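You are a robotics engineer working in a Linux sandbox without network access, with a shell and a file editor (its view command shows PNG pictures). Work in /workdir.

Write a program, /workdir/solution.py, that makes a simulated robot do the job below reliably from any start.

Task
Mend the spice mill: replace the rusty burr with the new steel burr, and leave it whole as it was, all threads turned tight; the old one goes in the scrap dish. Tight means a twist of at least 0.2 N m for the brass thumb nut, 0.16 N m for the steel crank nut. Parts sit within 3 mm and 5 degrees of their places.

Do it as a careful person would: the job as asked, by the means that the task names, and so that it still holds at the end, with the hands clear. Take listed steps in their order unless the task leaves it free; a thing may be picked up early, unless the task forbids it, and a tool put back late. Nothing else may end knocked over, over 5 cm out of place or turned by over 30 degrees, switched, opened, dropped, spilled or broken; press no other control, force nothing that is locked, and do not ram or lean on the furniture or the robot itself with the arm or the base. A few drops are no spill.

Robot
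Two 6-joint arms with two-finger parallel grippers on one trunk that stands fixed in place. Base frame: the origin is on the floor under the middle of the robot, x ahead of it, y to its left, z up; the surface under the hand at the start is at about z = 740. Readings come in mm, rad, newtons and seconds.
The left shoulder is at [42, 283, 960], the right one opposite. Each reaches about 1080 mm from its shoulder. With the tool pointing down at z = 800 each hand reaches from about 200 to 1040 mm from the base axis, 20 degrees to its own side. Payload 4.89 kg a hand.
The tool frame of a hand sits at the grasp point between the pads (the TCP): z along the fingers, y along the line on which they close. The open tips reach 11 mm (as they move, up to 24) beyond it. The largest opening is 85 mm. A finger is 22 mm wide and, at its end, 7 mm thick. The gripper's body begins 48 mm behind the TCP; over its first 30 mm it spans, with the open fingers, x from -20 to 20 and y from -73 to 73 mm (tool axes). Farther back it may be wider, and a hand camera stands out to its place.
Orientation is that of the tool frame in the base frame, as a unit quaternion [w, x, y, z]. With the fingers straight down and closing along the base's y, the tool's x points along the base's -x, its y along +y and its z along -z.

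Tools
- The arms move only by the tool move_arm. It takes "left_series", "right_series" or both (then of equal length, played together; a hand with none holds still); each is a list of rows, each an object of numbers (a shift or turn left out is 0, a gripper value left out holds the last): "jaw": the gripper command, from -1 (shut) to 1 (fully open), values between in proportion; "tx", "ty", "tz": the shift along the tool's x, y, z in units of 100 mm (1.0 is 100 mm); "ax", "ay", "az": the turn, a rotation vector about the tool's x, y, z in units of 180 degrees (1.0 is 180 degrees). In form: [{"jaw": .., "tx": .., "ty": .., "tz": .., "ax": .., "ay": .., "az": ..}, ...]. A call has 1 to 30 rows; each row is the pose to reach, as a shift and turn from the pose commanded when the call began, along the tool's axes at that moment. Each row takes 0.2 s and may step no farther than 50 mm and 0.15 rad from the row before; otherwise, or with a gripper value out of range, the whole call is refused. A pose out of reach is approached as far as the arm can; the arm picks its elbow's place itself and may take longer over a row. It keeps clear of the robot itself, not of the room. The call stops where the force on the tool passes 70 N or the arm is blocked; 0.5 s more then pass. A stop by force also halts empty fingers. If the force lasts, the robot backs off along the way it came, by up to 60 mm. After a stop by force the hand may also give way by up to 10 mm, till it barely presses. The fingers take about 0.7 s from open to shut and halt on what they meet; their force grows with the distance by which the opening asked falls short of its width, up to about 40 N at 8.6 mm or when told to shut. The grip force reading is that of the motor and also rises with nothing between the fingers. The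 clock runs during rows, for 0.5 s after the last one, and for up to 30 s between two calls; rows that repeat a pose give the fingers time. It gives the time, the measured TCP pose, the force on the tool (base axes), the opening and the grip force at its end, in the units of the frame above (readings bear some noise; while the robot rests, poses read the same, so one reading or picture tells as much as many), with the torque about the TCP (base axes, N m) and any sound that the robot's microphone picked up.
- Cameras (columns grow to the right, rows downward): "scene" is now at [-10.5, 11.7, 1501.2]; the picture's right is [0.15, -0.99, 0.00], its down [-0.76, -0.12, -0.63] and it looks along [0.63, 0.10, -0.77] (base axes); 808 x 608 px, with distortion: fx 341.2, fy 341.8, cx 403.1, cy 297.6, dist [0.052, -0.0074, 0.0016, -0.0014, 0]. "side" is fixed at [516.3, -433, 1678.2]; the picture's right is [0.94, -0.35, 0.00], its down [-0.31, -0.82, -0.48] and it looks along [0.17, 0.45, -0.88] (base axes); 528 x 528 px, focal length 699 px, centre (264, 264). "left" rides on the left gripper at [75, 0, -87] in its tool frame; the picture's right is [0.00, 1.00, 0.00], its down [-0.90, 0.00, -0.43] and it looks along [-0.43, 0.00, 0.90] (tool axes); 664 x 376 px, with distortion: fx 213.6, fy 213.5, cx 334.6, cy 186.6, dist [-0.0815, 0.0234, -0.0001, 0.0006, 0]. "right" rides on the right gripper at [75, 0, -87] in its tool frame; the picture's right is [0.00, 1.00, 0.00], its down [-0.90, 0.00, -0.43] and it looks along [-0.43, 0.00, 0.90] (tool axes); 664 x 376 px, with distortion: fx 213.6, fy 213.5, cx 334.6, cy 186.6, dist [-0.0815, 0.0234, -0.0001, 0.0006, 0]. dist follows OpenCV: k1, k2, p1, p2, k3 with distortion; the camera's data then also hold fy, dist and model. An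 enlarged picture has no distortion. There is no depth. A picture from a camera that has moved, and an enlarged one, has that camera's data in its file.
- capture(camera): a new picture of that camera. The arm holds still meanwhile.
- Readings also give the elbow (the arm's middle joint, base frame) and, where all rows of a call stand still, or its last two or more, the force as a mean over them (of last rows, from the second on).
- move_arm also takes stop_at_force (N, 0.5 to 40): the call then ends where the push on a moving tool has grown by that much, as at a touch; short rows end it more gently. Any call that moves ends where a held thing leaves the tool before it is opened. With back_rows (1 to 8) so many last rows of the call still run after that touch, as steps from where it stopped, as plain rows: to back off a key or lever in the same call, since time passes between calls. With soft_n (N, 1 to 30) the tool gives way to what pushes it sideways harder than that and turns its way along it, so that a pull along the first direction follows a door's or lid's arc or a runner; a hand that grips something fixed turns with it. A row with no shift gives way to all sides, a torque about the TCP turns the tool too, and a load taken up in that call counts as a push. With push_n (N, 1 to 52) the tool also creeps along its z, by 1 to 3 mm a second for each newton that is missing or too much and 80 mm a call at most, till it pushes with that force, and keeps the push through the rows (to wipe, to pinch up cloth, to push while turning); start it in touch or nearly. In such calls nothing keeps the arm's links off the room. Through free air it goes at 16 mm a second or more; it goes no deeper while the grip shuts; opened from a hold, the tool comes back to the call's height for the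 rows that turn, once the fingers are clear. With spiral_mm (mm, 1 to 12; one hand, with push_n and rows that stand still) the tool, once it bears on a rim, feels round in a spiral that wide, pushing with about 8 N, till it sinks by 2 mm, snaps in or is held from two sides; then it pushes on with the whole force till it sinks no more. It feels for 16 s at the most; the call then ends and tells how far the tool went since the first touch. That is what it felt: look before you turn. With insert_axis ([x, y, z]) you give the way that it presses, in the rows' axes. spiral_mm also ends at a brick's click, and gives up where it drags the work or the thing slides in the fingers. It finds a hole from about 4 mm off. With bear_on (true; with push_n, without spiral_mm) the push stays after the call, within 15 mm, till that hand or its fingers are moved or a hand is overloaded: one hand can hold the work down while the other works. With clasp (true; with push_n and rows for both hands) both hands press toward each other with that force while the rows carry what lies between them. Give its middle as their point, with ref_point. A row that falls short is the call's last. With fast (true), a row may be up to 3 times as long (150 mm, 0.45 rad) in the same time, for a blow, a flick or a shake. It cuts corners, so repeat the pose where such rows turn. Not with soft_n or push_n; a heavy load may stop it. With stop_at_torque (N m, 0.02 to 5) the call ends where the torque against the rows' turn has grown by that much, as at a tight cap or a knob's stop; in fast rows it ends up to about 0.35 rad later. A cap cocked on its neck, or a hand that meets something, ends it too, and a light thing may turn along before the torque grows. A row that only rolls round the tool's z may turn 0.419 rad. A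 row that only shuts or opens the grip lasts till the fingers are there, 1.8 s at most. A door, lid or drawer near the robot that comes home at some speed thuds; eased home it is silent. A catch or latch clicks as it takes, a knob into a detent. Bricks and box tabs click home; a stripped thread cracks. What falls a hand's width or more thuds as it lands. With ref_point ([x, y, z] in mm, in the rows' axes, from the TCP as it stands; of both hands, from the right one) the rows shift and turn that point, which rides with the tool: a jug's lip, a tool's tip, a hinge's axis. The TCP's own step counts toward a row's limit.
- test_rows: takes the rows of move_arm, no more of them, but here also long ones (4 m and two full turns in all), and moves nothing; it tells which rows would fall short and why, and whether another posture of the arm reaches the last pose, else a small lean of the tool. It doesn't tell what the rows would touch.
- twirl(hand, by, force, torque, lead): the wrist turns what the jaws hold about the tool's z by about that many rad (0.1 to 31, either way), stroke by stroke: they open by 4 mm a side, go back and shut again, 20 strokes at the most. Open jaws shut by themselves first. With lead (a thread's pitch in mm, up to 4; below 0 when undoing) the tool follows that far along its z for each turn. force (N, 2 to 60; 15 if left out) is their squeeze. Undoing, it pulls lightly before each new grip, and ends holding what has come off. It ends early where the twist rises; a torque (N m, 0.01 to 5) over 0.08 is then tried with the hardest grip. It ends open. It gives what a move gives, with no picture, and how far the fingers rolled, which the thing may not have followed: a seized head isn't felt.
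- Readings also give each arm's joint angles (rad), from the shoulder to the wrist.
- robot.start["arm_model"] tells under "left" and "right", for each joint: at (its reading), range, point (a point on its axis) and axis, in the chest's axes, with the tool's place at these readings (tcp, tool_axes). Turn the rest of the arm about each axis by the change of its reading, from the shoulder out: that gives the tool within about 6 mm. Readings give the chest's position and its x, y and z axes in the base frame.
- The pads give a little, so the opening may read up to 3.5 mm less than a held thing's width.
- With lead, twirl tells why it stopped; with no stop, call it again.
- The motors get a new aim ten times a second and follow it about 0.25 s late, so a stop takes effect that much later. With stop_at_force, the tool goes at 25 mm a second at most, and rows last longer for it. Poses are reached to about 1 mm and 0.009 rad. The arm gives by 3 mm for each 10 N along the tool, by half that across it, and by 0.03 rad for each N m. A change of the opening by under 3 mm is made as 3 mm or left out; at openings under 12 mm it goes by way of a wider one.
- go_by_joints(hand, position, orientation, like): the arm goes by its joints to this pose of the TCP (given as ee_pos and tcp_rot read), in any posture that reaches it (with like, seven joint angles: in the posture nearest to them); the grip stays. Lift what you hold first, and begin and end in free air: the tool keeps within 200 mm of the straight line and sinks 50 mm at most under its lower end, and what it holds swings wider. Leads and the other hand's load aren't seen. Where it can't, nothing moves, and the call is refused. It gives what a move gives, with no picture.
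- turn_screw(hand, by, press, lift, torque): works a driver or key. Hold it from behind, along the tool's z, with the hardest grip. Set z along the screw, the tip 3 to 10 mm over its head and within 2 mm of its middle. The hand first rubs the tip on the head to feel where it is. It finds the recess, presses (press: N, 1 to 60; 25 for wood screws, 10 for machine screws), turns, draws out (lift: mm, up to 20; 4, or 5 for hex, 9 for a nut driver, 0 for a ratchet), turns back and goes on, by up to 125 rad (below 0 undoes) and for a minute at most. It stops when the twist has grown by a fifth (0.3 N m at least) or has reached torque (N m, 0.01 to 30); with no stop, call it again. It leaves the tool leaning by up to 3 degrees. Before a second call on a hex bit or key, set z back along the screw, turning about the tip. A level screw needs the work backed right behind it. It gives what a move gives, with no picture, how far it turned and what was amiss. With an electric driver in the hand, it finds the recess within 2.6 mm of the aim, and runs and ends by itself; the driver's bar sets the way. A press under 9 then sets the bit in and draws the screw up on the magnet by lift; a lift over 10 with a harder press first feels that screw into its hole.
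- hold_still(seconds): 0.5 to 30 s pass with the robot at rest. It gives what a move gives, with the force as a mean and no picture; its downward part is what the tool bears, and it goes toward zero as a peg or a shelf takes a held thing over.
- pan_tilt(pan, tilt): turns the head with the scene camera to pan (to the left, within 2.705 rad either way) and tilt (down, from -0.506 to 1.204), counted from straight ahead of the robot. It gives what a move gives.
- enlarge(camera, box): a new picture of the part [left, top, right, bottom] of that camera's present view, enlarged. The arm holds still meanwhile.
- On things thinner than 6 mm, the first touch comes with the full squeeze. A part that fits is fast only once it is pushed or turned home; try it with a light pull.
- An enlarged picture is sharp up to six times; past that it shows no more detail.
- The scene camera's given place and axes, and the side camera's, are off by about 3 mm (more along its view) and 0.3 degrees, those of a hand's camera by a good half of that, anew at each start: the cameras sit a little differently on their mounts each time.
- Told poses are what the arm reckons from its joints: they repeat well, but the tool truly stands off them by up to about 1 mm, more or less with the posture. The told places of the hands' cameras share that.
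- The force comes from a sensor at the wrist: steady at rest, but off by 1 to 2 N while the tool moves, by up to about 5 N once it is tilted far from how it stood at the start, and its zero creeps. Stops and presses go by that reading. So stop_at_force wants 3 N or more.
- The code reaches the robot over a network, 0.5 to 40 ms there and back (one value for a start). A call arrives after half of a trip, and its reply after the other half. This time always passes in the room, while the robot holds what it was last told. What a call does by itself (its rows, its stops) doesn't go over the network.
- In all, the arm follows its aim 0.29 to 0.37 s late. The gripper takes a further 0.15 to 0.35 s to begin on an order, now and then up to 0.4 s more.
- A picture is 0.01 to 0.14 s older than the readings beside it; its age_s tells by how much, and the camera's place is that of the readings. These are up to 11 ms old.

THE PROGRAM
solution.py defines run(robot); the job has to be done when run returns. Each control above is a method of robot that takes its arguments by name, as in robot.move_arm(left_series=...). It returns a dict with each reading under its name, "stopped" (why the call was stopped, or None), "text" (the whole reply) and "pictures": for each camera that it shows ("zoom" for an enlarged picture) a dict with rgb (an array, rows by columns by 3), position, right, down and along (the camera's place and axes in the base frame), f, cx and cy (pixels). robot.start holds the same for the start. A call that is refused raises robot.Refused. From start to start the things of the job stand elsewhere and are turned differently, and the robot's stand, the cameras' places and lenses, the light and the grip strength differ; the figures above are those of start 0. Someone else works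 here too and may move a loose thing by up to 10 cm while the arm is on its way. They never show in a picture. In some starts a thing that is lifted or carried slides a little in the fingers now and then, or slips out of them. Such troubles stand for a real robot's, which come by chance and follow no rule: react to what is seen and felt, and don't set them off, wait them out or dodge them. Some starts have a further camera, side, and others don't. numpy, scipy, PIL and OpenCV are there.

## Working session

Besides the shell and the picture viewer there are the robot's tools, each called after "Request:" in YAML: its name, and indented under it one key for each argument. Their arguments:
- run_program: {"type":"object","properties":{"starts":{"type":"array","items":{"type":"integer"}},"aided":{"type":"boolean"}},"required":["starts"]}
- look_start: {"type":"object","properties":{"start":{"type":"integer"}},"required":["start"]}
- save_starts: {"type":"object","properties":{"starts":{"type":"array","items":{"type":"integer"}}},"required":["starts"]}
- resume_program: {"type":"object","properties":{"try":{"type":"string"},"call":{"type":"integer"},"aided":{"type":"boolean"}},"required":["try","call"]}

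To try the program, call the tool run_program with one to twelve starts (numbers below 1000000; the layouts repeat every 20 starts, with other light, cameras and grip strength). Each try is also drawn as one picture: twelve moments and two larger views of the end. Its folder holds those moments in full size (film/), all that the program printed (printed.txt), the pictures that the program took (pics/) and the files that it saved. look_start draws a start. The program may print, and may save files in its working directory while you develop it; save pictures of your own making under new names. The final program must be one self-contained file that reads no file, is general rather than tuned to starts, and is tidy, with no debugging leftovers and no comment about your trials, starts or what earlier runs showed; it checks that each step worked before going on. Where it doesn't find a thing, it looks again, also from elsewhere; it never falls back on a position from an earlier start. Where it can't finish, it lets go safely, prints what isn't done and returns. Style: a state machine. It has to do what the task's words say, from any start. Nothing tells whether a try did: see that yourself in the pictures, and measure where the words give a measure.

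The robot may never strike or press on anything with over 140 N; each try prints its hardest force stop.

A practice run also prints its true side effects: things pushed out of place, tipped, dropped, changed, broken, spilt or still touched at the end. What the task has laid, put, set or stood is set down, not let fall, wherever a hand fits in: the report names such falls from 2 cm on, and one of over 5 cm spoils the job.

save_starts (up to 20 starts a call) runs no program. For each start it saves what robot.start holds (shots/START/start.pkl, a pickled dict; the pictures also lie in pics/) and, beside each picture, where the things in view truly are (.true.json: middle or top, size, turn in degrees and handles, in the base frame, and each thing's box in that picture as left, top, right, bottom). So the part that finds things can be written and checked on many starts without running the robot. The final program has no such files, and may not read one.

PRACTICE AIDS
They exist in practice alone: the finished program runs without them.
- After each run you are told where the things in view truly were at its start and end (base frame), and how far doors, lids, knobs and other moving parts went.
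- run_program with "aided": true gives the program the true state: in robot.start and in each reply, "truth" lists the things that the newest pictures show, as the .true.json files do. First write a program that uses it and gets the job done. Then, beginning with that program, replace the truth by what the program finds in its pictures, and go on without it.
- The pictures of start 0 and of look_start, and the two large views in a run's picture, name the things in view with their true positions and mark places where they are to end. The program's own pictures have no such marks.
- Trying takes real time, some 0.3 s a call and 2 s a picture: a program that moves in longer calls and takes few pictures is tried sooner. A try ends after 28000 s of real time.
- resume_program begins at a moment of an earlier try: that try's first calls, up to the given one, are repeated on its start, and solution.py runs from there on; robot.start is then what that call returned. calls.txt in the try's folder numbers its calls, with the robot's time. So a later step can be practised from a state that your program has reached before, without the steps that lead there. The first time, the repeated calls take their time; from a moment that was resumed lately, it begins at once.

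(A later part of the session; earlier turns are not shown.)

```bash
cd /workdir && cat dev/parts/55_workplace.py
```

```text
# ---------------------------------------------------------------- getting about and finding things

CEILING = TABLE_Z + 330
BOARD_TOP = 8.0
DOUBTFUL, SURE = 0.43, 0.56     # support of a match


class Workplace:
    """The robot at the table."""

    def __init__(self, robot):
        self.robot = robot
        self.world = World()
        self.arms = Arm(robot, "left"), Arm(robot, "right")

    # Getting about

    def held(self):
        """The solids in the hand, in the tool frame."""
        return [solid for part in self.world.parts if part.in_hand is not None
                for solid in placed(part.solids, part.in_hand)]

    def body(self, tool, opening):
        return self.arm.body(tool, opening) + placed(self.held(), tool)

    def travel(self, goal, opening=None):
        """Takes the hand to the goal, going no higher than the things on the way demand."""
        arm, obstacles = self.arm, self.world.obstacles()
        height = max(arm.aim[2, 3], goal[2, 3])
        while True:
            corners = [arm.lifted(tool, height) for tool in (arm.aim, goal)]
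            bodies = (self.body(tool, max(arm.opening, opening or 0))
                      for tool in [corners[0], *arm.way(*corners, 25.0, 0.25)])
            if height > CEILING or all(lowest(body) > TABLE_Z + 20 and gap(body, obstacles, 14) >= 14
                                       for body in bodies):
                break
            height += 25
        if height - goal[2, 3] > 40:
            arm.move(*corners, opening=opening, brisk=not arm.holding)
            arm.move(goal, step=30.0)
        else:
            arm.move(*corners, goal, opening=opening, brisk=not arm.holding)

    def park(self, arm):
        """Takes an empty hand up and out of the way."""
        rest = arm.rolled([430, arm.outboard * 600, CEILING + 50], 0)
        with suppress(FellShort):
            arm.move(arm.lifted(arm.aim, CEILING), rest, brisk=True)

    def arm_for(self, point):
        """An arm that reaches this point from above, the one in use first."""
        return next((arm for arm in (self.arm, *self.arms) if arm.reaches_down(point)), self.arm)

    def use(self, arm):
        if arm is not self.arm:
            self.park(self.arm)
            self.arm = arm
        if not arm.calibrated and arm.reaches_down(carry(self.world.mill, 300 * UP)):
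            self.calibrate()

    # Taking pictures

    def views_around(self, point, height, zoom, rolls=(-1.4, 0, 1.4)):
        """Pictures of a point from several sides, with the hand about this high over it."""
        arm, views, obstacles = self.arm, [], self.world.obstacles()
        inward = unit((arm.base - point) * [1, 1, 0])
        opening = None if arm.holding else 85
        for roll in sorted(rolls, reverse=arm.roll_of(arm.aim) > 0):
            tools = (arm.rolled(point + (height + lift) * UP + shift * inward, roll)
                     for lift in (0, 60, 120) for shift in (0, -60, 60, 120, 200))
            tool = next((tool for tool in tools if arm.reaches(tool)
                         and gap(self.body(tool, opening or arm.opening), obstacles) > 20), None)
            if tool is not None:
                with suppress(FellShort):
                    self.travel(tool, opening)
                views.append(arm.look(point if zoom > 1 else None, zoom, self.held()))
        return views

    def look_at(self, part, at):
        """A picture of a part and what is around it, from where the hand is."""
        close = part.radius < 50 and apart(at, self.world.mill) > 110
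        return self.arm.look(part.middle(at), 2.5 if close else 1.6, self.held())

    def overviews(self):
        """Sets of pictures of the whole table, the scene camera's first: those at hand, then new ones."""
        robot, pictures = self.robot, self.robot.start["pictures"]
        yield [View(pictures["scene"])] + [View(pictures[arm.side], arm.mount, placed(gripper(85), arm.at))
                                           for arm in self.arms]
        for pan, side, roll in ((0.0, 250, 0.0), (0.3, 420, 1.5), (-0.3, 150, -1.5)):
            views = []
            for arm in self.arms:
                arm.move(arm.lifted(arm.aim, CEILING),
                         arm.rolled([560, arm.outboard * side, CEILING + 70], arm.outboard * roll), opening=85)
                views.append(arm.look())
                self.park(arm)
            robot.pan_tilt(pan=pan, tilt=0.88)
            yield [View(robot.capture(camera="scene")["pictures"]["scene"]), *views]

    # The mill and the things around it

    def read_overview(self, views):
        """Finds what is still unknown of the mill, the leaflet, the table, the dish and the board."""
        world = self.world
        if world.mill is None:
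            bare = world.assembly(world.crank, world.old_burr)
            match = best_of(search(bare, yaws(FLAT, math.pi, 0.13), views, (250, 900, -450, 600), 10))
            if match.support < 0.33:
                return
            world.mill = match.pose
            self.sight_crank(views)
        if world.leaflet is None:
            match = best_of(search(LEAFLET, yaws(FLAT @ pose(yaw=-math.pi / 2), 2.0, 0.07), views,
                                   (550, 1250, -450, 650), 14, world.solids()))
            world.leaflet = match.pose if match.support > 0.33 else None
        world.table = TableMap(views[0], world.mill[:3, 3], world.solids())
        if world.dish is None:
            world.dish = self.search_flat(DISH, views, world.table.area)
        if world.board is None:
            world.board = self.search_flat(BOARD, views, world.table.area)

    def search_flat(self, solids, views, area):
        """Finds the white dish or the blue board by outline and colour. Gives its pose, or None."""
        world = self.world
        others = world.solids(solids)
        inside = np.array([(x, y, 6.0) for x in (-45, -30, 30, 45) for y in (-25, 0, 25)])
        for match in search(solids, yaws(FLAT, math.pi, 0.15), views, area, 8, others, count=14):
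            colour = colour_at(views, carry(match.pose, inside), others)
            if match.support > 0.33 and colour is not None:
                red, _, blue = colour - world.table.wood
                if (red > 0 and blue - red > 0.3) if solids is DISH else (red < -0.3 and blue - red > 0.7):
                    return match.pose
        return None

    def sight_crank(self, views):
        """Finds which way the crank points on the mill, and with it the square of the burr."""
        world, crank = self.world, self.world.crank
        rests = yaws(pose(z=TABLE_Z + crank.seat[2, 3]), math.tau, 0.08)
        match = best_of(fit(CRANK, guess, views, 6, (2, 2, 0.5, 0.01, 0.01, 1), world.solids(crank))
                        for guess in guesses(CRANK, rests, views, around(world.mill, 2), 4))
        for part in (crank, world.old_burr, world.new_burr):
            part.seat = pose(z=part.seat[2, 3], yaw=yaw_of(inverse(world.mill) @ match.pose))
        return match.support > 0.4

    def calibrate(self):
        """Works out how the hand's camera sits on its mount, from pictures all round the mill."""
        arm, world = self.arm, self.world
        for _ in range(3):
            views = []
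            for roll, side, height in ((-2.3, 0, 265), (-0.8, 35, 300), (0.8, -35, 300), (2.3, 0, 265)):
                tool = arm.rolled(carry(world.mill, height * UP), roll) @ pose(y=side)
                if arm.reaches(tool):
                    self.travel(tool, 85)
                    views.append(arm.look(carry(world.mill, 130 * UP), 1.5))
            match = fit(world.assembly(), world.mill, views, 7, mount=arm.mount)
            if match.support > 0.55:
                world.mill, arm.calibrated = match.pose, True
                return views
            arm.mount[:] = np.eye(4)
            self.search_mill()
        raise Impasse("the mill can't be seen clearly")

    def sight_mill(self, views):
        """Updates the mill's pose from pictures, or else searches for it. Tells whether it had stayed put."""
        world = self.world
        match = fit(world.assembly(), world.mill, views, 4)
        if match.support < 0.65:
            match = best_of([match, *(fit(world.assembly(), match.pose, views, reach) for reach in (4, 12))])
        if match.support < 0.45:
            self.search_mill()
            return False
        stayed = apart(match.pose, world.mill) < 6
        world.mill = match.pose
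        return stayed

    def search_mill(self):
        arm, world = self.arm, self.world
        arm.move(arm.lifted(arm.aim, CEILING))
        for radius, rolls in ((130, (-1.2, 1.2)), (300, (-2.4, 0, 2.4))):
            views = self.views_around(world.mill[:3, 3], 370, 1, rolls)
            rests = yaws(FLAT @ rotation(world.mill), math.pi, 0.13)
            match = best_of(search(world.assembly(), rests, views, around(world.mill, radius), 8))
            if match.support > 0.36:
                world.mill = match.pose
                return
        raise Impasse("the mill can't be found")

    def sight_dish(self, view):
        """Updates the dish's pose from a picture, or else searches for it. Tells whether it had stayed put."""
        world, before = self.world, self.world.dish
        match = fit(DISH, before, [view], 10, others=world.solids(DISH))
        if match.support > 0.5:
            world.dish = match.pose
            return apart(match.pose, before) < 12
        for radius, height in ((130, 230), (300, 330)):
            views = self.views_around(before[:3, 3], height, 1, (-1.2, 1.2))
            found = self.search_flat(DISH, views, around(before, radius))
            if found is not None:
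                world.dish = found
                return False
        raise Impasse("the scrap dish can't be found")

    # Loose parts

    def sight_loose(self, part, guess):
        """Looks for a loose part where it should be. Notes its pose, or that it is lost."""
        view = self.look_at(part, guess)
        match = fit(part.solids, guess, [view], 5, ON_TABLE, self.world.solids(part))
        if match.support > (DOUBTFUL if apart(match.pose, guess) < 1.5 else SURE):
            part.pose = match.pose
        else:
            part.lose(guess)

    def is_taken(self, part, at):
        """Whether a known thing stands where the part's core would be."""
        return distance_to(self.world.solids(), carry(at, [part.centre]))[0] < 5

    def has_colour(self, part, at, views):
        """Whether the thing at this pose is as red as the part should be."""
        colour = colour_at(views, carry(at, ring(0, 0.3 * part.width, -8, 8).points + part.holds[0].centre))
        redness = 0 if colour is None else (colour - self.world.table.wood) @ [1, -1, 0]
        return part.redness[0] < redness < part.redness[1]

    def likeliest(self, part, matches, views):
        """The best match that doesn't sink into what bears it; set upright if the pictures bear that out."""
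        others = self.world.solids()

        def worth(match):
            points = points_on(placed(part.solids, match.pose))
            sunk = -min(distance_to(others, points).min(), points[:, 2].min() - TABLE_Z, -1)
            return match.merit - 0.08 * min(sunk, 4)

        best = max(matches, key=worth, default=Match(np.eye(4)))
        if tilt_of(best.pose) > 0.2:
            return best
        upright = fit(part.solids, pose(*best.pose[:3, 3], yaw_of(best.pose)), views, 3, LEVEL, others)
        if upright.pose[2, 3] < TABLE_Z + 2.5:
            upright.pose[2, 3] = TABLE_Z
        return upright if upright.support > best.support - 0.04 else best

    def search_part(self, part, views, area, level, height, step):
        """Matches of a part in any attitude up to this height over a level: first of its core, then of its spin."""
        others, matches, cores = self.world.solids(), [], []

        def misfit(at):
            return -sum(agreement(placed(part.solids, at), np.zeros((1, 3)), view, step)[0] for view in views)

        rests = [raised(rest, level) for rest in part.attitudes]
        for core in search(part.core, rests, views, area, step, others, FREE, 12, height):
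            ends = carry(core.pose, [part.centre - 10 * UP, part.centre + 10 * UP])
            is_new = all(np.abs(ends - other).max() > 2 for other in cores)
            if core.weakest > 0.25 and is_new and not self.is_taken(part, core.pose):
                cores.append(ends)
                for over in (False, True):
                    spins = part.period * spread(part.period, 0.15)
                    at = min((core.pose @ part.turned(spin, over) for spin in spins), key=misfit)
                    matches.append(fit(part.solids, at, views, 1.5 * step, FREE, others))
        return sorted(matches, key=lambda match: -match.merit)

    def examine(self, part, guess):
        """The best match of a part near a guess, in close pictures from several sides."""
        world, middle = self.world, part.middle(guess)
        foot = lowest(placed(part.solids, guess))
        views = self.views_around(middle, middle[2] - foot + 80, 2.2 if part.radius < 50 else 1.5)
        level = max(lowest(placed(part.core, guess)) - 6, TABLE_Z)
        match = self.likeliest(part, [
            fit(part.solids, guess, views, 5, FREE, world.solids()),
            *self.search_part(part, views, around(guess @ pose(*part.centre), 14), level, 12, 2.5)], views)
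        on_clutter = distance_to(world.table.clutter, part.middle(match.pose)[None])[0] < 0
        if (self.is_taken(part, match.pose) or not self.has_colour(part, match.pose, views)
                or on_clutter and match.weakest < SURE):
            return Match(guess)
        return match

    def sightings_in(self, part, views, area, level, height):
        """Searches pictures for the part, and examines the likeliest things that they show."""
        examined = []
        for match in self.search_part(part, views, area, level, height, 4 + part.radius / 40):
            middle = part.middle(match.pose)
            if match.weakest > 0.3 and len(examined) < 2 and all(math.dist(middle, other) > 20 for other in examined):
                examined.append(middle)
                yield self.examine(part, match.pose)

    def sightings_on_mill(self, part):
        """Looks for the part on its own spindle or stud, and then anywhere on the mill."""
        world = self.world
        for _ in range(2):
            views = self.views_around(carry(world.mill, 130 * UP), 160, 1.5, (-2, 0, 2))
            if self.sight_mill(views):
                break
        seat = world.seat_of(part)
        rests = [rest for lift in (0, 6, 12)
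                 for rest in yaws(pose(z=seat[2, 3] + lift), part.period, 2 / max(part.radius / 4, 8))]
        yield self.likeliest(part, [fit(part.solids, guess, views, 5, LOOSE, world.solids())
                                    for guess in guesses(part.solids, rests, views, around(seat, 8), 3)], views)
        yield from self.sightings_in(part, views, around(world.mill, 105), TABLE_Z + PLATE_TOP, 90)

    def sightings(self, part):
        """Matches of a lost part, first from where it was last seen and then from all over the table."""
        world = self.world
        last = next(at for at in (part.last_seen, world.board, world.mill) if at is not None)
        if part.last_seen is not None and apart(last, world.mill) < 150:
            yield from self.sightings_on_mill(part)
        x0, x1, y0, y1 = world.table.area
        sweep = [pose(x, y) for y in np.arange(y0 + 170, y1, 300) for x in (x0 + 150, x0 + 450)]
        for place in [last, *sorted(sweep, key=lambda place: apart(place, last))]:
            point = np.array([*place[:2, 3], TABLE_Z])
            self.use(self.arm_for(point + 270 * UP))
            yield from self.sightings_in(part, self.views_around(point, 270, 1.5), around(place, 170), TABLE_Z, 20)

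    def hunt(self, part):
        """Searches for a lost part until it is seen for sure, and notes where it is."""
        best = Match(np.eye(4))
        for match in self.sightings(part):
            best = best_of([best, match])
            if best.weakest > SURE:
                break
        if best.weakest < DOUBTFUL:
            raise Impasse(f"the {part.name} can't be found")
        off = inverse(self.world.seat_of(part)) @ best.pose
        fits = part.turns or (off[2, 3] < 3 and abs(wrap(yaw_of(off), part.period)) < 0.15)
        if fits and apart(off, FLAT) < 3 and tilt_of(off) < 0.15:
            part.on_mill, part.lift = True, float(np.clip(off[2, 3], 0, part.turns))
        else:
            part.pose = best.pose
```

```bash
cd /workdir && cat dev/parts/60_job.py
```

```text
# ---------------------------------------------------------------- the job

class State(Enum):
    SURVEY = auto()
    NEXT_STEP = auto()
    LOCATE = auto()
    APPROACH = auto()
    UNSCREW = auto()
    PICK = auto()
    SET_DOWN = auto()
    FIT_IN = auto()
    ALIGN = auto()
    SCREW_ON = auto()
    RECOVER = auto()
    CHECK = auto()
    GIVE_UP = auto()
    DONE = auto()


class Goal(Enum):
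    TABLE = "set aside"
    DISH = "put in the scrap dish"
    MILL = "fitted to the mill"


STROKE = 5.5                    # the wrist's roll in one stroke on a nut
LEAD = PITCH * STROKE / math.tau
NUT_SLACK = 9.0
PATIENCE = 60                   # states that one step may take


class Job(Workplace):
    """A state machine: each state is the method of its name, which returns the next state."""

    def __init__(self, robot):
        super().__init__(robot)
        world = self.world
        outer = [world.steel_nut, world.crank, *world.brass_nuts, world.hopper]
        self.steps = [*[(part, Goal.TABLE) for part in outer], (world.old_burr, Goal.DISH),
                      *[(part, Goal.MILL) for part in (world.new_burr, *reversed(outer))]]
        self.part, self.goal = self.steps[0]
        self.errand = self.goal     # where the part is taken now; the table may be a stop on its way
        self.grasp = None
        self.surveyed = self.checked = False
        self.patience = PATIENCE
        self.trouble = "too many tries"

    def run(self):
        state = State.SURVEY
        while state is not State.DONE:
            self.patience -= 1
            try:
                state = getattr(self, state.name.lower())() if self.patience > 0 else self.give_up()
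            except (Setback, self.robot.Refused) as setback:
                print(f"{self.part.name}: {setback}")
                self.trouble, state = str(setback), State.RECOVER
            except Exception as impasse:
                self.trouble, state = str(impasse), State.GIVE_UP

    # Planning

    def survey(self):
        """Finds the mill, the dish, the new burr and all that is in the way."""
        world = self.world
        for views in self.overviews():
            self.read_overview(views)
            if world.dish is not None and world.leaflet is not None:
                break
        if world.dish is None:
            raise Impasse(f"the {'mill' if world.mill is None else 'scrap dish'} can't be found")
        self.park(self.arms[1])
        if not self.sight_crank(self.calibrate()):
            raise Setback("the crank isn't seen on the mill")
        if world.new_burr.lost:
            self.hunt(world.new_burr)
        world.table = TableMap(views[0], world.mill[:3, 3], world.solids())
        self.surveyed = True
        return State.NEXT_STEP

    def is_done(self, part, goal):
        if goal is Goal.TABLE:
            return self.world.on_table(part)
        return part.settled and (part.on_mill if goal is Goal.MILL else self.world.in_dish(part))

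    def next_step(self):
        while self.steps and self.is_done(*self.steps[0]):
            self.steps.pop(0)
            self.patience = PATIENCE
        if not self.steps:
            return State.CHECK
        self.part, self.goal = self.steps[0]
        return State.LOCATE if self.part.lost else State.APPROACH

    def locate(self):
        self.patience -= 5
        self.hunt(self.part)
        return State.NEXT_STEP

    def last_stop(self):
        """A point over the place where the part is to end."""
        world = self.world
        return carry(world.dish, 200 * UP) if self.part is world.old_burr else carry(world.mill, 300 * UP)

    def choose_grasp(self):
        """Sets the arm, the grasp and the errand."""
        world, part = self.world, self.part
        at = world.pose_of(part)
        grip = carry(at, part.grip_z * UP)
        for arm in sorted(self.arms, key=lambda arm: not arm.reaches_down(grip, grip + 150 * UP, self.last_stop())):
            self.errand = self.goal if arm.reaches_down(self.last_stop()) else Goal.TABLE
            if part.on_mill and part.turns and arm.reaches_down(grip):
                tool = arm.rolled(grip, STROKE / 2 if self.goal is Goal.MILL else -STROKE / 2)
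                self.grasp = Grasp(inverse(at) @ tool, part.holds[0], resting(part.solids))
            else:
                self.grasp = grasp_from_above(world, arm, part, self.errand is Goal.MILL)
            if self.grasp is None and not part.on_mill:
                self.errand = Goal.TABLE
                self.grasp = grasp_from_above(world, arm, part, False) or grasp_aslant(world, arm, part)
            if self.grasp is not None:
                self.use(arm)
                return
        raise Setback("no hand has room to grasp it")

    def tools_for(self, targets):
        """Tool poses within reach that bring the held part to one of these poses, the least roll first."""
        arm = self.arm
        tools = [target @ inverse(self.part.in_hand) for target in targets]
        return sorted((tool for tool in tools if arm.reaches(tool, raised(tool, 100))),
                      key=lambda tool: abs(arm.roll_of(tool) - 0.5 * arm.roll_of(arm.aim)))

    def knob_inward(self, at):
        """The tool pose that holds the crank by quarter turns from this pose, so that it points over the table."""
        def over_table(tool):
            return min(self.world.table.to_edge_at(carry(tool @ self.part.in_hand, [(150, 0, 0)])), 250)

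        return max(self.tools_for([at @ pose(yaw=quarters * math.pi / 2) for quarters in range(4)]),
                   key=over_table, default=at @ inverse(self.part.in_hand))

    def place_for(self):
        """The tool pose that sets the held part in the dish or on the table, with room around it."""
        world = self.world
        if self.errand is Goal.DISH:
            places, obstacles = [raised(world.dish, DISH_FLOOR)], world.solids(DISH)
        else:
            arms = [arm for arm in (self.arm, *self.arms) if arm.reaches_down(self.last_stop())]
            places, obstacles = world.free_places(self.part, [self.arm, *arms[:1]]), world.obstacles()
        options = []
        for rank, place in enumerate(islice(places, 30)):
            for k, tool in enumerate(self.tools_for([place @ rest for rest in yaws(self.grasp.rest, math.tau, 0.4)])):
                body = self.body(tool, self.grasp.width + SLACK)
                ends = points_on(placed(self.held(), tool))
                room = min(gap(body, obstacles, 40), world.table.to_edge_at(ends) - 20)
                options.append((room - k - 2 * rank, room, tool))
                if room >= 40:
                    break
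            if options and max(room for _, room, _ in options) >= 40:
                break
        options = [option for option in options if option[1] > 12]
        if not options:
            raise Setback("there is no room to set it down")
        return max(options, key=lambda option: option[0])[2]

    # Taking a part

    def approach(self):
        """Brings the open fingers round the part as it is now seen."""
        world, part = self.world, self.part
        self.choose_grasp()
        on_thread = part.on_mill and part.turns
        self.travel(backed(world.pose_of(part) @ self.grasp.tool, HOVER),
                    self.grasp.width + (NUT_SLACK if on_thread else SLACK))
        if part.on_mill and self.goal is Goal.MILL and not on_thread:
            return State.ALIGN
        if not part.on_mill:
            self.sight_loose(part, part.pose)
        elif not self.sight_mill([self.look_at(part, world.pose_of(part))]):
            return State.APPROACH
        if part.lost:
            return State.LOCATE
        self.reach_down(world.pose_of(part) @ self.grasp.tool)
        if on_thread:
            return State.SCREW_ON if self.goal is Goal.MILL else State.UNSCREW
        return State.PICK

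    def reach_down(self, tool):
        arm = self.arm
        arm.move(backed(tool, 35))
        if arm.feel(tool, 6) and np.linalg.norm(arm.at[:3, 3] - tool[:3, 3]) > 3:
            raise Setback("the fingers touched something on the way down")

    def check_grip(self, margin=3.5):
        if abs(self.arm.opening - self.grasp.width) > margin:
            raise Setback(f"the fingers shut to {self.arm.opening:.0f} mm, not on the part")

    def unscrew(self):
        """Turns the nut stroke by stroke until it follows a light pull."""
        arm, part = self.arm, self.part
        idle = arm.force[2]
        part.settled = False
        for _ in range(15):
            arm.turn(STROKE, LEAD, opening=0)
            self.check_grip()
            part.lift = min(part.lift + LEAD, part.turns)
            if part.lift > part.turns - 1.0:
                before, height = arm.aim, arm.at[2, 3]
                arm.feel(raised(before, 2))
                if arm.at[2, 3] > height + 1 and arm.force[2] > idle - 2.5 and not arm.feel(raised(before, 6)):
                    return self.lift_off(inverse(pointing_down(part.grip_z * UP, 0)))
                arm.move(before)
            arm.turn(-STROKE, opening=part.width + NUT_SLACK)
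        raise Setback("it doesn't come off its thread")

    def pick(self):
        """Shuts the fingers, which bring the part to their middle and square to them."""
        arm, centre = self.arm, self.grasp.hold.centre
        arm.grip(0)
        self.check_grip()
        seen = inverse(arm.at) @ self.world.pose_of(self.part)
        axis = seen[:3, 2]
        squared = twist(carry(seen, centre) * [1, 0, 1], np.cross(axis, unit(axis * [1, 0, 1])))
        before = arm.aim
        if arm.feel(raised(before, 5), 8):
            arm.move(before)
            raise Setback("something holds it down")
        return self.lift_off(squared @ rotation(seen) @ inverse(pose(*centre)))

    def lift_off(self, in_hand):
        part = self.part
        part.lose(None)
        part.in_hand, self.arm.holding = in_hand, self.grasp.width
        self.draw_up()
        return State.FIT_IN if self.errand is Goal.MILL else State.SET_DOWN

    def draw_up(self):
        """Raises the held part clear of what it stood on."""
        arm, part = self.arm, self.part
        at = arm.at @ part.in_hand
        off_peg = apart(at, self.world.seat_of(part))
        if part is self.world.crank and off_peg < 4 and tilt_of(at) < 0.1:
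            arm.move(self.knob_inward(at))
        rise = TABLE_Z + part.peg_top + 16 - lowest(placed(part.solids, at)) if off_peg < 20 else 0
        arm.move(raised(arm.aim, max(rise, 25)), step=20.0)

    def sight_held(self, view):
        """Updates how the part sits in the hand from a picture. Tells whether it has slid."""
        arm, part, before = self.arm, self.part, self.part.in_hand
        view.screens = placed(gripper(arm.opening), arm.at)

        def match_from(in_hand, play):
            return fit(part.solids, arm.at @ in_hand, [view], 4, play, axes=arm.at[:3, :3])

        match = match_from(before, SLID if part.turns and tilt_of(arm.at @ DOWN) < 0.2 else SWUNG)
        if match.support < 0.52:
            centre, down = carry(before, self.grasp.hold.centre), -arm.at[2, :3] * [1, 0, 1]
            other = best_of(match_from(pose(*centre + slide * down, pitch=swing) @ pose(*-centre) @ before, SWUNG)
                            for slide in (0, 5, 10) for swing in (0, 0.15, -0.15, 0.4, -0.4, 0.8, -0.8))
            match = other if other.support > match.support + 0.08 else match
        if match.support > 0.4:
            part.in_hand = inverse(arm.at) @ match.pose
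        view.screens = placed([*gripper(arm.opening), *self.held()], arm.at)
        change = inverse(before) @ part.in_hand
        return np.linalg.norm(change[:3, 3]) > 4 or tilt_of(change) > 0.08

    # Putting it down

    def let_go(self, back=HOVER):
        self.part.in_hand = None
        self.arm.grip(self.grasp.width + 12)
        self.arm.move(backed(self.arm.aim, back))

    def set_down(self):
        """Lowers the held part by feel onto the table or into the dish."""
        arm, world, part = self.arm, self.world, self.part
        level = TABLE_Z + DISH_FLOOR * (self.errand is Goal.DISH)
        tool = self.place_for()
        self.travel(raised(tool, 45))
        view = arm.look(part.middle(arm.at @ part.in_hand), 1.3, self.held())
        if self.sight_held(view) or self.errand is Goal.DISH and not self.sight_dish(view):
            return State.SET_DOWN
        if not arm.feel(raised(tool, -12)):
            raise Setback("it didn't touch down")
        if lowest(self.body(arm.at, arm.opening)) > level + 5:
            self.sight_held(self.look_at(part, arm.at @ part.in_hand))
        at = arm.at @ part.in_hand
        if lowest(self.body(arm.at, arm.opening)) > level + 7:
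            world.table.avoid(part.middle(at))
            raise Setback("something is in the way where it should stand")
        part.lose(at)
        self.let_go()
        if tilt_of(at) < 0.6:
            part.settled = True
            self.sight_loose(part, pose(*at[:2, 3], level, yaw_of(at)))
        return State.NEXT_STEP

    def fit_in(self):
        """Lines the held part up over its seat and lowers it in by feel."""
        arm, world, part = self.arm, self.world, self.part
        seat = world.seat_of(part, part.turns * PITCH)
        tools = self.tools_for([seat @ pose(yaw=turn) for turn in seat_turns(part)])
        if not tools or tilt_of(tools[0] @ DOWN) > 0.2:
            raise Setback("it can't be brought to its seat in this grasp")
        tool = self.knob_inward(seat) if part is world.crank else tools[0]
        turn = inverse(seat) @ tool @ part.in_hand
        over = TABLE_Z + part.peg_top - seat[2, 3]
        self.travel(raised(tool, over + 22))
        view = arm.look(carry(seat, 0.8 * over * UP), 1.6, self.held())
        slid = self.sight_held(view)
        if not self.sight_mill([view]) or slid:
            return State.FIT_IN
        seat = world.seat_of(part, part.turns * PITCH) @ turn
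        arm.move(raised(seat @ inverse(part.in_hand), over + 6))
        self.lower_in(seat)
        if part is world.crank:
            arm.move(raised(arm.at @ part.in_hand @ inverse(part.in_hand @ turn), 1.5))
        part.on_mill, part.lift = True, part.turns * PITCH
        if part.turns:
            part.in_hand = None
            return State.SCREW_ON
        self.let_go(max(HOVER, TABLE_Z + SPINDLE_TOP + 35 - arm.at[2, 3]))
        return State.ALIGN

    def lower_in(self, seat):
        arm, part = self.arm, self.part

        def short():
            return (arm.at @ part.in_hand)[2, 3] - seat[2, 3]

        for attempt in range(7):
            arm.feel(raised(arm.aim, -max(short(), 0) - 5))
            if short() > 2.2:
                self.sight_held(self.look_at(part, arm.at @ part.in_hand))
            if short() < -4:
                raise Setback("it went past its seat")
            if short() < (3.5 if attempt else 2.2):
                return
            if part.turns or attempt % 2 == 0:
                arm.spiral(4)
            else:
                arm.wiggle(0.04 * (attempt + 1))
        raise Setback(f"it stays {short():.0f} mm over its seat")

    def seen_off_seat(self, part, views):
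        """How the part stands relative to its seat in these pictures; None if it isn't seen there."""
        seat = self.world.seat_of(part)
        turns = np.array([0, -2, 2, -4, 4]) * (0.08 if part.radius < 50 else 0.03) if part.period else [0]
        match = best_of(fit(part.solids, seat @ pose(yaw=turn), views, 2.5, ON_PEG, self.world.solids(part))
                        for turn in turns)
        off = inverse(seat) @ match.pose
        return off if match.support > 0.4 and off[2, 3] < 3.5 else None

    def align(self):
        """Checks that the part is down on its seat, and turns it the way that it was."""
        arm, world, part = self.arm, self.world, self.part
        for last_look in (False, False, True):
            views = [self.look_at(part, world.seat_of(part))]
            if not self.sight_mill(views):
                return State.APPROACH
            if part is world.new_burr:
                views.append(arm.look(carry(world.seat_of(part), 70 * UP), 5))
            off = self.seen_off_seat(part, views)
            if off is None:
                raise Setback("it isn't down on its seat")
            if last_look or abs(yaw_of(off)) < (0.03 if part is world.new_burr else 0.06):
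                break
            hover = arm.aim
            self.reach_down(pointing_down(carry(world.seat_of(part), part.grip_z * UP), yaw_of(hover @ DOWN)))
            arm.turn(-yaw_of(off), opening=0, rate=0.04, stop_at_torque=0.1)
            arm.grip(part.width + 12)
            arm.move(hover)
        part.settled = True
        return State.NEXT_STEP

    def screw_on(self):
        """Runs the nut down its thread with a light grip, and tightens it."""
        arm, world, part = self.arm, self.world, self.part
        loose, snug = part.width + NUT_SLACK, part.width - 4
        arm.grip(loose)
        arm.move(arm.rolled(carry(world.pose_of(part), part.grip_z * UP), STROKE / 2), brisk=True)
        arm.grip(snug)
        self.check_grip(2.3)
        for stroke in range(15):
            rolled_from = arm.roll_of(arm.aim)
            if stroke == 0:
                met = arm.turn(-STROKE, push_n=3, stop_at_torque=0.1)
            else:
                met = arm.turn(-STROKE, -LEAD * (part.lift > -1), snug, stop_at_torque=0.08)
            self.check_grip(2.3)
            part.lift -= PITCH * (rolled_from - arm.roll_of(arm.at)) / math.tau
            if met and self.tighten():
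                break
            arm.turn(STROKE / 2 - arm.roll_of(arm.aim), opening=loose)
        else:
            self.steps.insert(0, (part, Goal.TABLE))
            raise Setback("it doesn't get tight")
        if part.lift > 2.5:
            self.steps.insert(0, (part, Goal.TABLE))
            raise Setback("it binds before its seat")
        part.lift, part.settled = 0.0, True
        arm.move(backed(arm.aim, HOVER))
        return State.NEXT_STEP

    def tighten(self):
        """Turns the nut with the hardest grip. Tells whether it twice bore more than the twist asked."""
        arm, part, borne = self.arm, self.part, 0
        arm.turn(1.9 - arm.roll_of(arm.aim), opening=part.width + NUT_SLACK)
        for margin in (0.1, 0.1, 0.04, 0.04):
            borne += bool(arm.turn(-1.0, opening=0, rate=0.06, stop_at_torque=part.torque + margin))
            arm.grip(part.width + NUT_SLACK)
            if borne == 2:
                return True
        return False

    # Trouble and the end

    def recover(self):
        """Sets a held part aside for a new grasp; else frees the hand and looks for the part anew."""
        arm, part = self.arm, self.part
        if arm.holding:
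            self.errand = Goal.TABLE
            self.draw_up()
            return State.SET_DOWN
        if not self.surveyed:
            return State.SURVEY
        if not part.lost:
            part.lose(self.world.pose_of(part) if part.in_hand is None else arm.at @ part.in_hand)
        arm.grip(max(arm.opening, (self.grasp.width if self.grasp else 0) + NUT_SLACK))
        if arm.at[2, 3] < CEILING:
            with suppress(FellShort):
                arm.move(backed(arm.aim, HOVER))
        return State.NEXT_STEP

    def check(self):
        """Looks the mill and the dish over. A nut or the old burr that isn't in place is seen to once more."""
        world = self.world
        for _ in range(2):
            views = self.views_around(carry(world.mill, 140 * UP), 150, 1.5, (-1.8, 0, 1.8))
            if self.sight_mill(views):
                break
        amiss = [(part, Goal.MILL) for part in world.parts if part.on_mill and part is not world.new_burr
                 and self.seen_off_seat(part, views) is None]
        if not self.scrap_is_in_dish():
            amiss.append((world.old_burr, Goal.DISH))
        self.steps = amiss
        if amiss and not self.checked and all(part.turns or goal is Goal.DISH for part, goal in amiss):
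            self.checked = True
            for part, goal in amiss:
                part.lose(world.seat_of(part) if goal is Goal.MILL else world.dish)
            return State.NEXT_STEP
        if amiss:
            raise Impasse("not all parts are seen in their places")
        self.park(self.arm)
        print("The mill is mended.")
        return State.DONE

    def scrap_is_in_dish(self):
        world, scrap = self.world, self.world.old_burr
        self.use(self.arm_for(carry(world.dish, 200 * UP)))
        views = self.views_around(world.dish[:3, 3], 170, 1.5, (0,))
        match = fit(scrap.solids, scrap.pose, views, 6, ON_TABLE, world.solids(scrap))
        return match.support > 0.42

    def give_up(self):
        """Puts down what the hand holds, takes the hand away and tells what is left to do."""
        arm = self.arm
        self.errand = Goal.TABLE
        for _ in range(3):
            with suppress(Exception):
                if arm.holding:
                    self.draw_up()
                    self.set_down()
        with suppress(Exception):
            if arm.holding:
                arm.feel(raised(arm.aim, TABLE_Z - arm.aim[2, 3]))
        with suppress(Exception):
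            arm.grip(max(arm.opening, 40))
            self.park(arm)
        print(f"Stopped: {self.trouble}")
        for part, goal in self.steps:
            print(f"Not done: {part.name} {goal.value}")
        return State.DONE


def run(robot):
    Job(robot).run()
```

```bash
cd /workdir && cat dev/debug_tail.py dev/lib.py dev/sub.py dev/drops.sh dev/seg.sh
```

```text
# ======================= DEBUG TAIL (development only)
import time as _time, pickle as _pickle, traceback as _tb, sys as _sys
np.set_printoptions(suppress=True, linewidth=220, precision=2)
_clock = [0.0]; _n = [0]
import builtins as _b
_out = open('debug.txt', 'w')
def print(*a, **k):
    _b.print(*a, file=_out, flush=True)
    if not str(a[0]).startswith(('   ', '==', 'mount')): _b.print('#%d' % _n[0], *[str(x)[:160] for x in a])
def _show(T): return 'None' if T is None else '(%.1f %.1f %.1f y%.1f t%.1f)' % (*T[:3, 3], math.degrees(yaw_of(T)), math.degrees(tilt_of(T)))
def _name(solids):
    for k in ('MILL','BURR','HOPPER','CRANK','STEEL_NUT','BRASS_NUT','DISH','BOARD','LEAFLET'):
        if solids[0][0] is globals()[k][0][0]: return k
_depth = [0]; _log = []
_fit0, _search0 = fit, search
def fit(solids, start, views, *a, **k):
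    m = _fit0(solids, start, views, *a, **k)
    if not _depth[0]:
        d = m.pose[:3, 3] - start[:3, 3]
        print('   fit', _name(solids), _show(m.pose), 'sup %.2f/%.2f' % (m.support, m.weakest), 'd', d, 'dyaw %.1f' % math.degrees(wrap(yaw_of(m.pose) - yaw_of(start))), 'pics', [getattr(v, 'n', -1) for v in views])
        _log.append((_name(solids), start, m.pose, m.support, [getattr(v, 'n', -1) for v in views], [v.mount.copy() for v in views]))
    return m
def search(solids, rests, views, *a, **k):
    _depth[0] += 1; t = _time.process_time()
    try: ms = _search0(solids, rests, views, *a, **k)
    finally: _depth[0] -= 1
    if not _depth[0]: print('   search', _name(solids), '%.0fs' % (_time.process_time() - t), ['%s %.2f/%.2f' % (_show(m.pose), m.support, m.weakest) for m in ms[:3]], 'pics', [getattr(v, 'n', -1) for v in views])
    return ms
_look0, _play0 = Arm.look, Arm.play
def _look(self, *a, **k):
    v = _look0(self, *a, **k); v.n = _n[0]; _looks[_n[0]] = (self.side, self.at.copy(), self.opening); return v
_is0 = Workplace.has_colour
def _is(self, part, at, views):
    r = _is0(self, part, at, views)
    c = colour_at(views, carry(at, ring(0, 0.3 * part.width, -8, 8).points + part.holds[0].centre))
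    if 'burr' in part.name: print('   colour', part.name, _show(at), None if c is None else c - self.world.table.wood, r)
    return r
Workplace.has_colour = _is
_sp0 = Workplace.search_part
def _sp(self, part, views, *a):
    _depth[0] += 2; t = _time.process_time()
    try: ms = _sp0(self, part, views, *a)
    finally: _depth[0] -= 2
    print('   search_part', '%.0fs' % (_time.process_time() - t), ['%s %.2f/%.2f' % (_show(m.pose), m.support, m.weakest) for m in ms[:3]], 'pics', [getattr(v, 'n', -1) for v in views])
    return ms
Workplace.search_part = _sp
_ex0 = Workplace.examine
def _ex(self, part, guess):
    m = _ex0(self, part, guess); print('   examined', _show(guess), '->', _show(m.pose), '%.2f/%.2f' % (m.support, m.weakest)); return m
Workplace.examine = _ex
_cg0 = Job.choose_grasp
def _cg(self):
    _cg0(self); g = self.grasp; t = self.world.pose_of(self.part) @ g.tool
    print('   grasp', self.arm.side, self.errand.name, _show(t @ DOWN), 'w', g.width, 'rest tilt %.0f' % math.degrees(tilt_of(g.rest)), 'place lean %.0f' % math.degrees(tilt_of(g.rest @ g.tool @ DOWN)))
Job.choose_grasp = _cg
_sh0 = Job.sight_held
def _sh(self, view):
    b = self.part.in_hand; _depth[0] += 1
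    try: r = _sh0(self, view)
    finally: _depth[0] -= 1
    a = self.part.in_hand; c = a @ inverse(b)
    v = View.__new__(View); vars(v).update(vars(view)); v.screens = placed(gripper(self.arm.opening), self.arm.at)
    sup = _fit0(self.part.solids, self.arm.at @ a, [v], 1, (0.05,) * 3 + (0.001,) * 3).support
    print('   held', self.part.name, 'd', a[:3, 3] - b[:3, 3], 'turn', np.degrees(turn_of(c)), 'sup %.2f' % sup, 'pic', view.n, 'SLID' if r else '')
    return r
Job.sight_held = _sh
_looks = {}
_DROP = None; _rng = [None]; _left = [None]
_TRUE = {'steel crank nut': 'steel crank nut', 'brass thumb nut': 'brass thumb nut', 'crank': 'mill crank', 'hopper': 'copper hopper', 'rusty burr': 'rusty burr', 'steel burr': 'steel burr'}
_told = set()
_lo0 = Job.lift_off
def _lo(self, in_hand):
    _left[0] = None
    if _DROP:
        r = _rng[0]; on = apart(self.arm.at, self.world.mill) < 110
        key = (self.part.name, on)
        if r.random() < _DROP.get(self.part.name, _DROP['*']) * (1 if on else _DROP['table']) * (0.3 if key in _told else 1):
            _left[0] = r.uniform(15, 110) if r.random() < _DROP['early'] else r.uniform(110, 520); _told.add(key)
    return _lo0(self, in_hand)
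Job.lift_off = _lo
_hu0 = Workplace.hunt
def _hu(self, part):
    _seen.clear(); _seek[0] = _TRUE[part.name]; t = _clock[0]
    try: return _hu0(self, part)
    finally:
        _seek[0] = None
        print('   HUNT', part.name, '%.0fs' % (_clock[0] - t), 'on mill' if part.on_mill else _show(part.pose), 'middle', None if part.lost else part.middle(self.world.pose_of(part)).round(), 'mill', self.world.mill[:2, 3].round(), 'TRUE', list(_seen))
Workplace.hunt = _hu
_seen = {}; _seek = [None]
def _play(self, rows, end=None, **o):
    if self.holding and _left[0] is not None and not o and 'tx' in rows[0]:
        P = np.array([[0, 0, 0]] + [[r['tx'], r['ty'], r['tz']] for r in rows]) * 100; L = np.cumsum(np.linalg.norm(np.diff(P, axis=0), axis=1))
        if L[-1] > _left[0]:
            k = int(np.argmax(L > _left[0])); _left[0] = None; w = self.holding; self.holding = 0.0
            rows = [dict(r) for r in (rows + [rows[-1]] * 3)[:k + 3]]
            for r in rows[k:]: r['jaw'] = jaw_for(w + 7)
            _play0(self, rows); self.aim = self.at; _play0(self, [{'jaw': -1}])
            print('   DROP after %.0f mm' % L[k], _show(self.at @ DOWN), 'op', self.opening)
            raise Slipped('forced drop')
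        _left[0] -= L[-1]
    try: return _play0(self, rows, end, **o)
    finally:
        if o and 'fast' not in o or end is None or _last[0]['stopped'] or 'tx' not in rows[-1]:
            print('   #%d %.0fs %s' % (_n[0], _clock[0], self.side[0]), 'rows', len(rows), {k[:11]: v for k, v in o.items()} or '', _show(self.at @ DOWN), 'w %.2f' % self.roll_of(self.at), 'F', self.force, 'Tz %.2f' % self.torque[2], 'op', self.opening, (_last[0]['stopped'] or '')[11:75])
Arm.look, Arm.play = _look, _play
_last = [None]
class _Robot:
    def __init__(s, r): s._r = r; s.start = r.start; s.Refused = r.Refused
    def __getattr__(s, k):
        f = getattr(s._r, k)
        def g(**kw):
            _n[0] += 1
            o = f(**kw)
            if _seek[0] and o.get('truth'):
                for t in (o['truth']['things'] if isinstance(o['truth'], dict) else o['truth']):
                    if t['name'] == _seek[0]: _seen[(*[int(x) for x in t['centre']], 'y%d t%d' % (t['yaw'], t['tilt']))] = 1
            if 'clock' in o:
                _clock[0] = o['clock']; _last[0] = o
                for l in o['text'].split('\n'):
                    if any(w in l for w in ('sound', 'thud', 'click', 'crack', 'heard')): print('   SOUND', l[:200])
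            return o
        return g
_job = [None]
for _s in State:
    if hasattr(Job, _s.name.lower()):
        def _w(f, s):
            def g(self):
                print('== %s %s #%d %.0fs cpu %.0f' % (s.name, self.part.name, _n[0], _clock[0], _time.process_time()))
                _snap(self, s)
                if s.name in _STOP: return State.DONE
                try: return f(self)
                except (Setback, Impasse, self.robot.Refused): raise
                except Exception: print('CRASH', _tb.format_exc()[-150:]); _out.write(_tb.format_exc()); raise
            return g
        setattr(Job, _s.name.lower(), _w(getattr(Job, _s.name.lower()), _s))
_states = {}
def _snap(job, s):
    w = job.world
    _states[_n[0], s.name] = _pickle.dumps(dict(
        parts=[dict(seat=p.seat, on_mill=p.on_mill, pose=p.pose, in_hand=p.in_hand, settled=p.settled, lift=p.lift, last_seen=p.last_seen) for p in w.parts], grasp=job.grasp and (job.grasp.tool, vars(job.grasp.hold), job.grasp.rest), errand=job.errand.name,
        world=dict(mill=w.mill, dish=w.dish, board=w.board, leaflet=w.leaflet),
        arms=[dict(mount=a.mount, calibrated=a.calibrated, aim=a.aim, holding=a.holding) for a in job.arms], arm=job.arms.index(job.arm),
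        steps=[(w.parts.index(p), g.name) for p, g in job.steps], part=w.parts.index(job.part), goal=job.goal.name,
        extra={k: v for k, v in vars(job).items() if isinstance(v, (np.ndarray, bool, int, float, str))}))
_STOP = (); _RESUME = None
def run(robot):
    r = _Robot(robot); t = _time.time(); first = None
    if _RESUME:
        d = _pickle.load(open('/workdir/runs/%s/debug.pkl' % _RESUME[0], 'rb'))
        r.start = {**d['start'], **{k: v for k, v in robot.start.items() if k not in ('pictures', 'arm_model')}}
        if 'left_ee_pos' not in robot.start: r.start.update({k: v for k, v in robot.hold_still(seconds=0.5).items() if k != 'pictures'}); _n[0] += 1
    job = Job(r); w = job.world
    if _DROP: _rng[0] = np.random.default_rng([int(r.start['pictures']['scene']['rgb'].sum()), _DROP['seed']])
    if _RESUME:
        st = _pickle.loads(d['states'][_RESUME[1], _RESUME[2]]); _n[0] += _RESUME[1]
        for p, v in zip(w.parts, st['parts']): vars(p).update(v)
        vars(w).update(st['world']); w.table = TableMap.__new__(TableMap); vars(w.table).update(d['table']); w.table.clutter = shape(*[Block(*zip(l, h)) for l, h in w.table.clutter])
        for a, v in zip(job.arms, st['arms']): vars(a).update(v)
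        job.arm = job.arms[st['arm']]; job.steps = [(w.parts[i], Goal[g]) for i, g in st['steps']]
        job.part, job.goal = w.parts[st['part']], Goal[st['goal']]; vars(job).update(st['extra']); job.grasp = st['grasp'] and Grasp(st['grasp'][0], Hold(**st['grasp'][1]), st['grasp'][2]); job.errand = Goal[st['errand']]
        job.survey = lambda: State[_RESUME[3] if len(_RESUME) > 3 else _RESUME[2]]
    try: job.run()
    except Exception: print('CRASH', ); _b.print(_tb.format_exc()[-900:]); _out.write(_tb.format_exc())
    print('mount', [(a.mount[:3, 3], turn_of(a.mount) * 1000) for a in job.arms])
    print('END real %.0fs sim %.0fs' % (_time.time() - t, _clock[0]))
    start = {k: v for k, v in r.start.items() if k != 'truth'}
    _pickle.dump(dict(log=_log, looks=_looks, states=_states, table={**vars(w.table), 'clutter': [(b.low, b.high) for b, _ in w.table.clutter]} if w.table else None, start=start), open('debug.pkl', 'wb'))
import glob, json, pickle, time, sys, os
from PIL import Image
_src=''.join(open(f).read() for f in sorted(glob.glob('/workdir/dev/parts/*.py')))
exec(compile(_src,'src','exec'))
open('/tmp/src.py','w').write(_src)
np.set_printoptions(suppress=True,linewidth=200,precision=2)
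def load(path):
    d=json.load(open(path.replace('.png','.json'))); d['rgb']=np.array(Image.open(path).convert('RGB')); return d
def tool_of(pic):
    C=np.eye(4); C[:3,:3]=np.array([pic['right'],pic['down'],pic['along']]).T; C[:3,3]=pic['position']
    M=np.eye(4); M[:3,:3]=np.array([[0,1,0],unit(np.array([-.9023,0,-.4310])),unit(np.array([-.4310,0,.9023]))]).T; M[:3,3]=75,0,-87
    return C@inverse(M)
def overlay(view,items,scale=1.0,others=(),crop=None):
    im=cv2.resize(view.rgb,None,fx=scale,fy=scale,interpolation=cv2.INTER_CUBIC)
    cols=[(0,255,0),(255,0,255),(0,255,255),(255,0,0),(0,0,255),(255,255,0)]
    for k,sol in enumerate(items):
        P,n,w=outline(sol,view,max(1,4*view.pixel_size(sol[0][1][:3,3])/scale)); P=P[~hidden([*others,*[s for s in view.screens if not any(s[0] is t[0] for t in sol)]],P,view.eye)]
        for u in view.pixels(P):
            if abs(u).max()<3000: cv2.circle(im,tuple(int(round(a*16)) for a in ((u+.5)*scale-.5)),11,cols[k%6],-1,cv2.LINE_AA,4)
    if crop is not None:
        c=(view.pixels(np.array(crop[0],float))*scale).astype(int); h=crop[1]
        im=cv2.copyMakeBorder(im,2*h,2*h,2*h,2*h,cv2.BORDER_CONSTANT); c=np.clip(c,-h,np.array(im.shape[1::-1])-3*h)
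        im=im[c[1]+h:c[1]+3*h,c[0]+h:c[0]+3*h]
    return im
def sheet(ims,out='/workdir/view/a.png',cols=2):
    h=max(i.shape[0] for i in ims); w=max(i.shape[1] for i in ims)
    ims=[cv2.copyMakeBorder(i,0,h-i.shape[0],0,w-i.shape[1],cv2.BORDER_CONSTANT) for i in ims]
    while len(ims)%cols: ims.append(ims[0]*0)
    Image.fromarray(np.vstack([np.hstack(ims[i:i+cols]) for i in range(0,len(ims),cols)])).save(out)
def show(T): return '(%.1f %.1f %.1f yaw %.1f tilt %.1f)'%(*T[:3,3],math.degrees(yaw_of(T)),math.degrees(tilt_of(T)))
def truth(n):
    out={}
    for f in glob.glob(f'/workdir/shots/{n}/pics/*.true.json'):
        for t in json.load(open(f))['things']: out.setdefault(t['name'],t)
    return out
R=math.radians
def dbg(run): return pickle.load(open(f'/workdir/runs/{run}/debug.pkl','rb'))
def pic_path(run,n,d=None):
    d=d or dbg(run); fs=[f for f in sorted(glob.glob(f'/workdir/runs/{run}/pics/*.png'),key=lambda f:int(os.path.basename(f).split('_')[0])) if not os.path.basename(f).startswith('000') and 'scene' not in f]
    return fs[sorted(d['looks']).index(n)]
def view_of(run,n,d=None):
    d=d or dbg(run); side,at,op=d['looks'][n]
    last=pickle.loads(list(d['states'].values())[-1]); mount=last['arms'][side=='right']['mount']
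    return View(load(pic_path(run,n,d)),mount,placed(gripper(op),at))
class FakeRobot:
    def __init__(s,start): s.start=start
    class Refused(Exception): pass
def job_at(run,key=None):
    d=dbg(run); job=Job(FakeRobot(d['start'])); w=job.world
    st=pickle.loads(d['states'][key] if key else list(d['states'].values())[-1])
    for p,v in zip(w.parts,st['parts']): vars(p).update(v)
    vars(w).update(st['world']); w.table=TableMap(View(d['start']['pictures']['scene']),w.mill[:3,3],w.solids()) if 'clutter' not in d['table'] else TableMap.__new__(TableMap)
    if 'clutter' in d['table']: vars(w.table).update(d['table']); w.table.clutter=shape(*[Block(*zip(l,h)) for l,h in w.table.clutter])
    for a,v in zip(job.arms,st['arms']): vars(a).update(v)
    job.part=w.parts[st['part']]; job.goal=Goal[st['goal']]; job.arm=job.arms[st['arm']]
    if st.get('grasp'): job.grasp=Grasp(st['grasp'][0], Hold(**st['grasp'][1]), st['grasp'][2]); job.errand=Goal[st['errand']]
    return job
def sub(p, pairs):
    p='/workdir/dev/'+p; s=open(p).read()
    for a,b in pairs:
        assert s.count(a)==1,(p,a,s.count(a))
        s=s.replace(a,b)
    open(p,'w').write(s)
def between(p, a, b, new):
    p='/workdir/dev/'+p; s=open(p).read(); assert s.count(a)==1,(a,s.count(a)); i=s.index(a); j=s.index(b,i+1) if b else len(s)
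    open(p,'w').write(s[:i]+new+s[j:])
#!/bin/bash
for f in /workdir/runs/$1_*/debug.txt; do echo "--- $(basename $(dirname $f))"; awk '/^== /{match($0,/#[0-9]+/); n=substr($0,RSTART)} /DROP|HUNT/{split(n,a," "); print a[1], $0} /^[a-zA-Z]/ && !/forced|^Not done|^mount|^END/{print "   !", $0}' $f | tail -n +2 | sed 's/   */ /g; s/brass thumb/brass/; s/steel crank/steel/; s/\. / /g; s/\.\]/]/g' | awk '/DROP/{d=$4" "$8; next} {print (d?"drop "d" ":"") $0; d=""}' | cut -c1-${2:-210}; done
#!/bin/bash
# seg.sh RUN FROMCALL TOCALL
awk -v a=$2 -v b=$3 '{ if (match($0,/#[0-9]+/)) n=substr($0,RSTART+1,RLENGTH-1)+0; if (n>=a && n<=b) print }' /workdir/runs/$1/debug.txt | grep -v "rows 15 \|NEXT_STEP" | sed 's/the force on the tool changed.*/F/; s/(left hand)//; s/(right hand)//; s/stop_at_for/saf/' | cut -c1-${4:-200}
```

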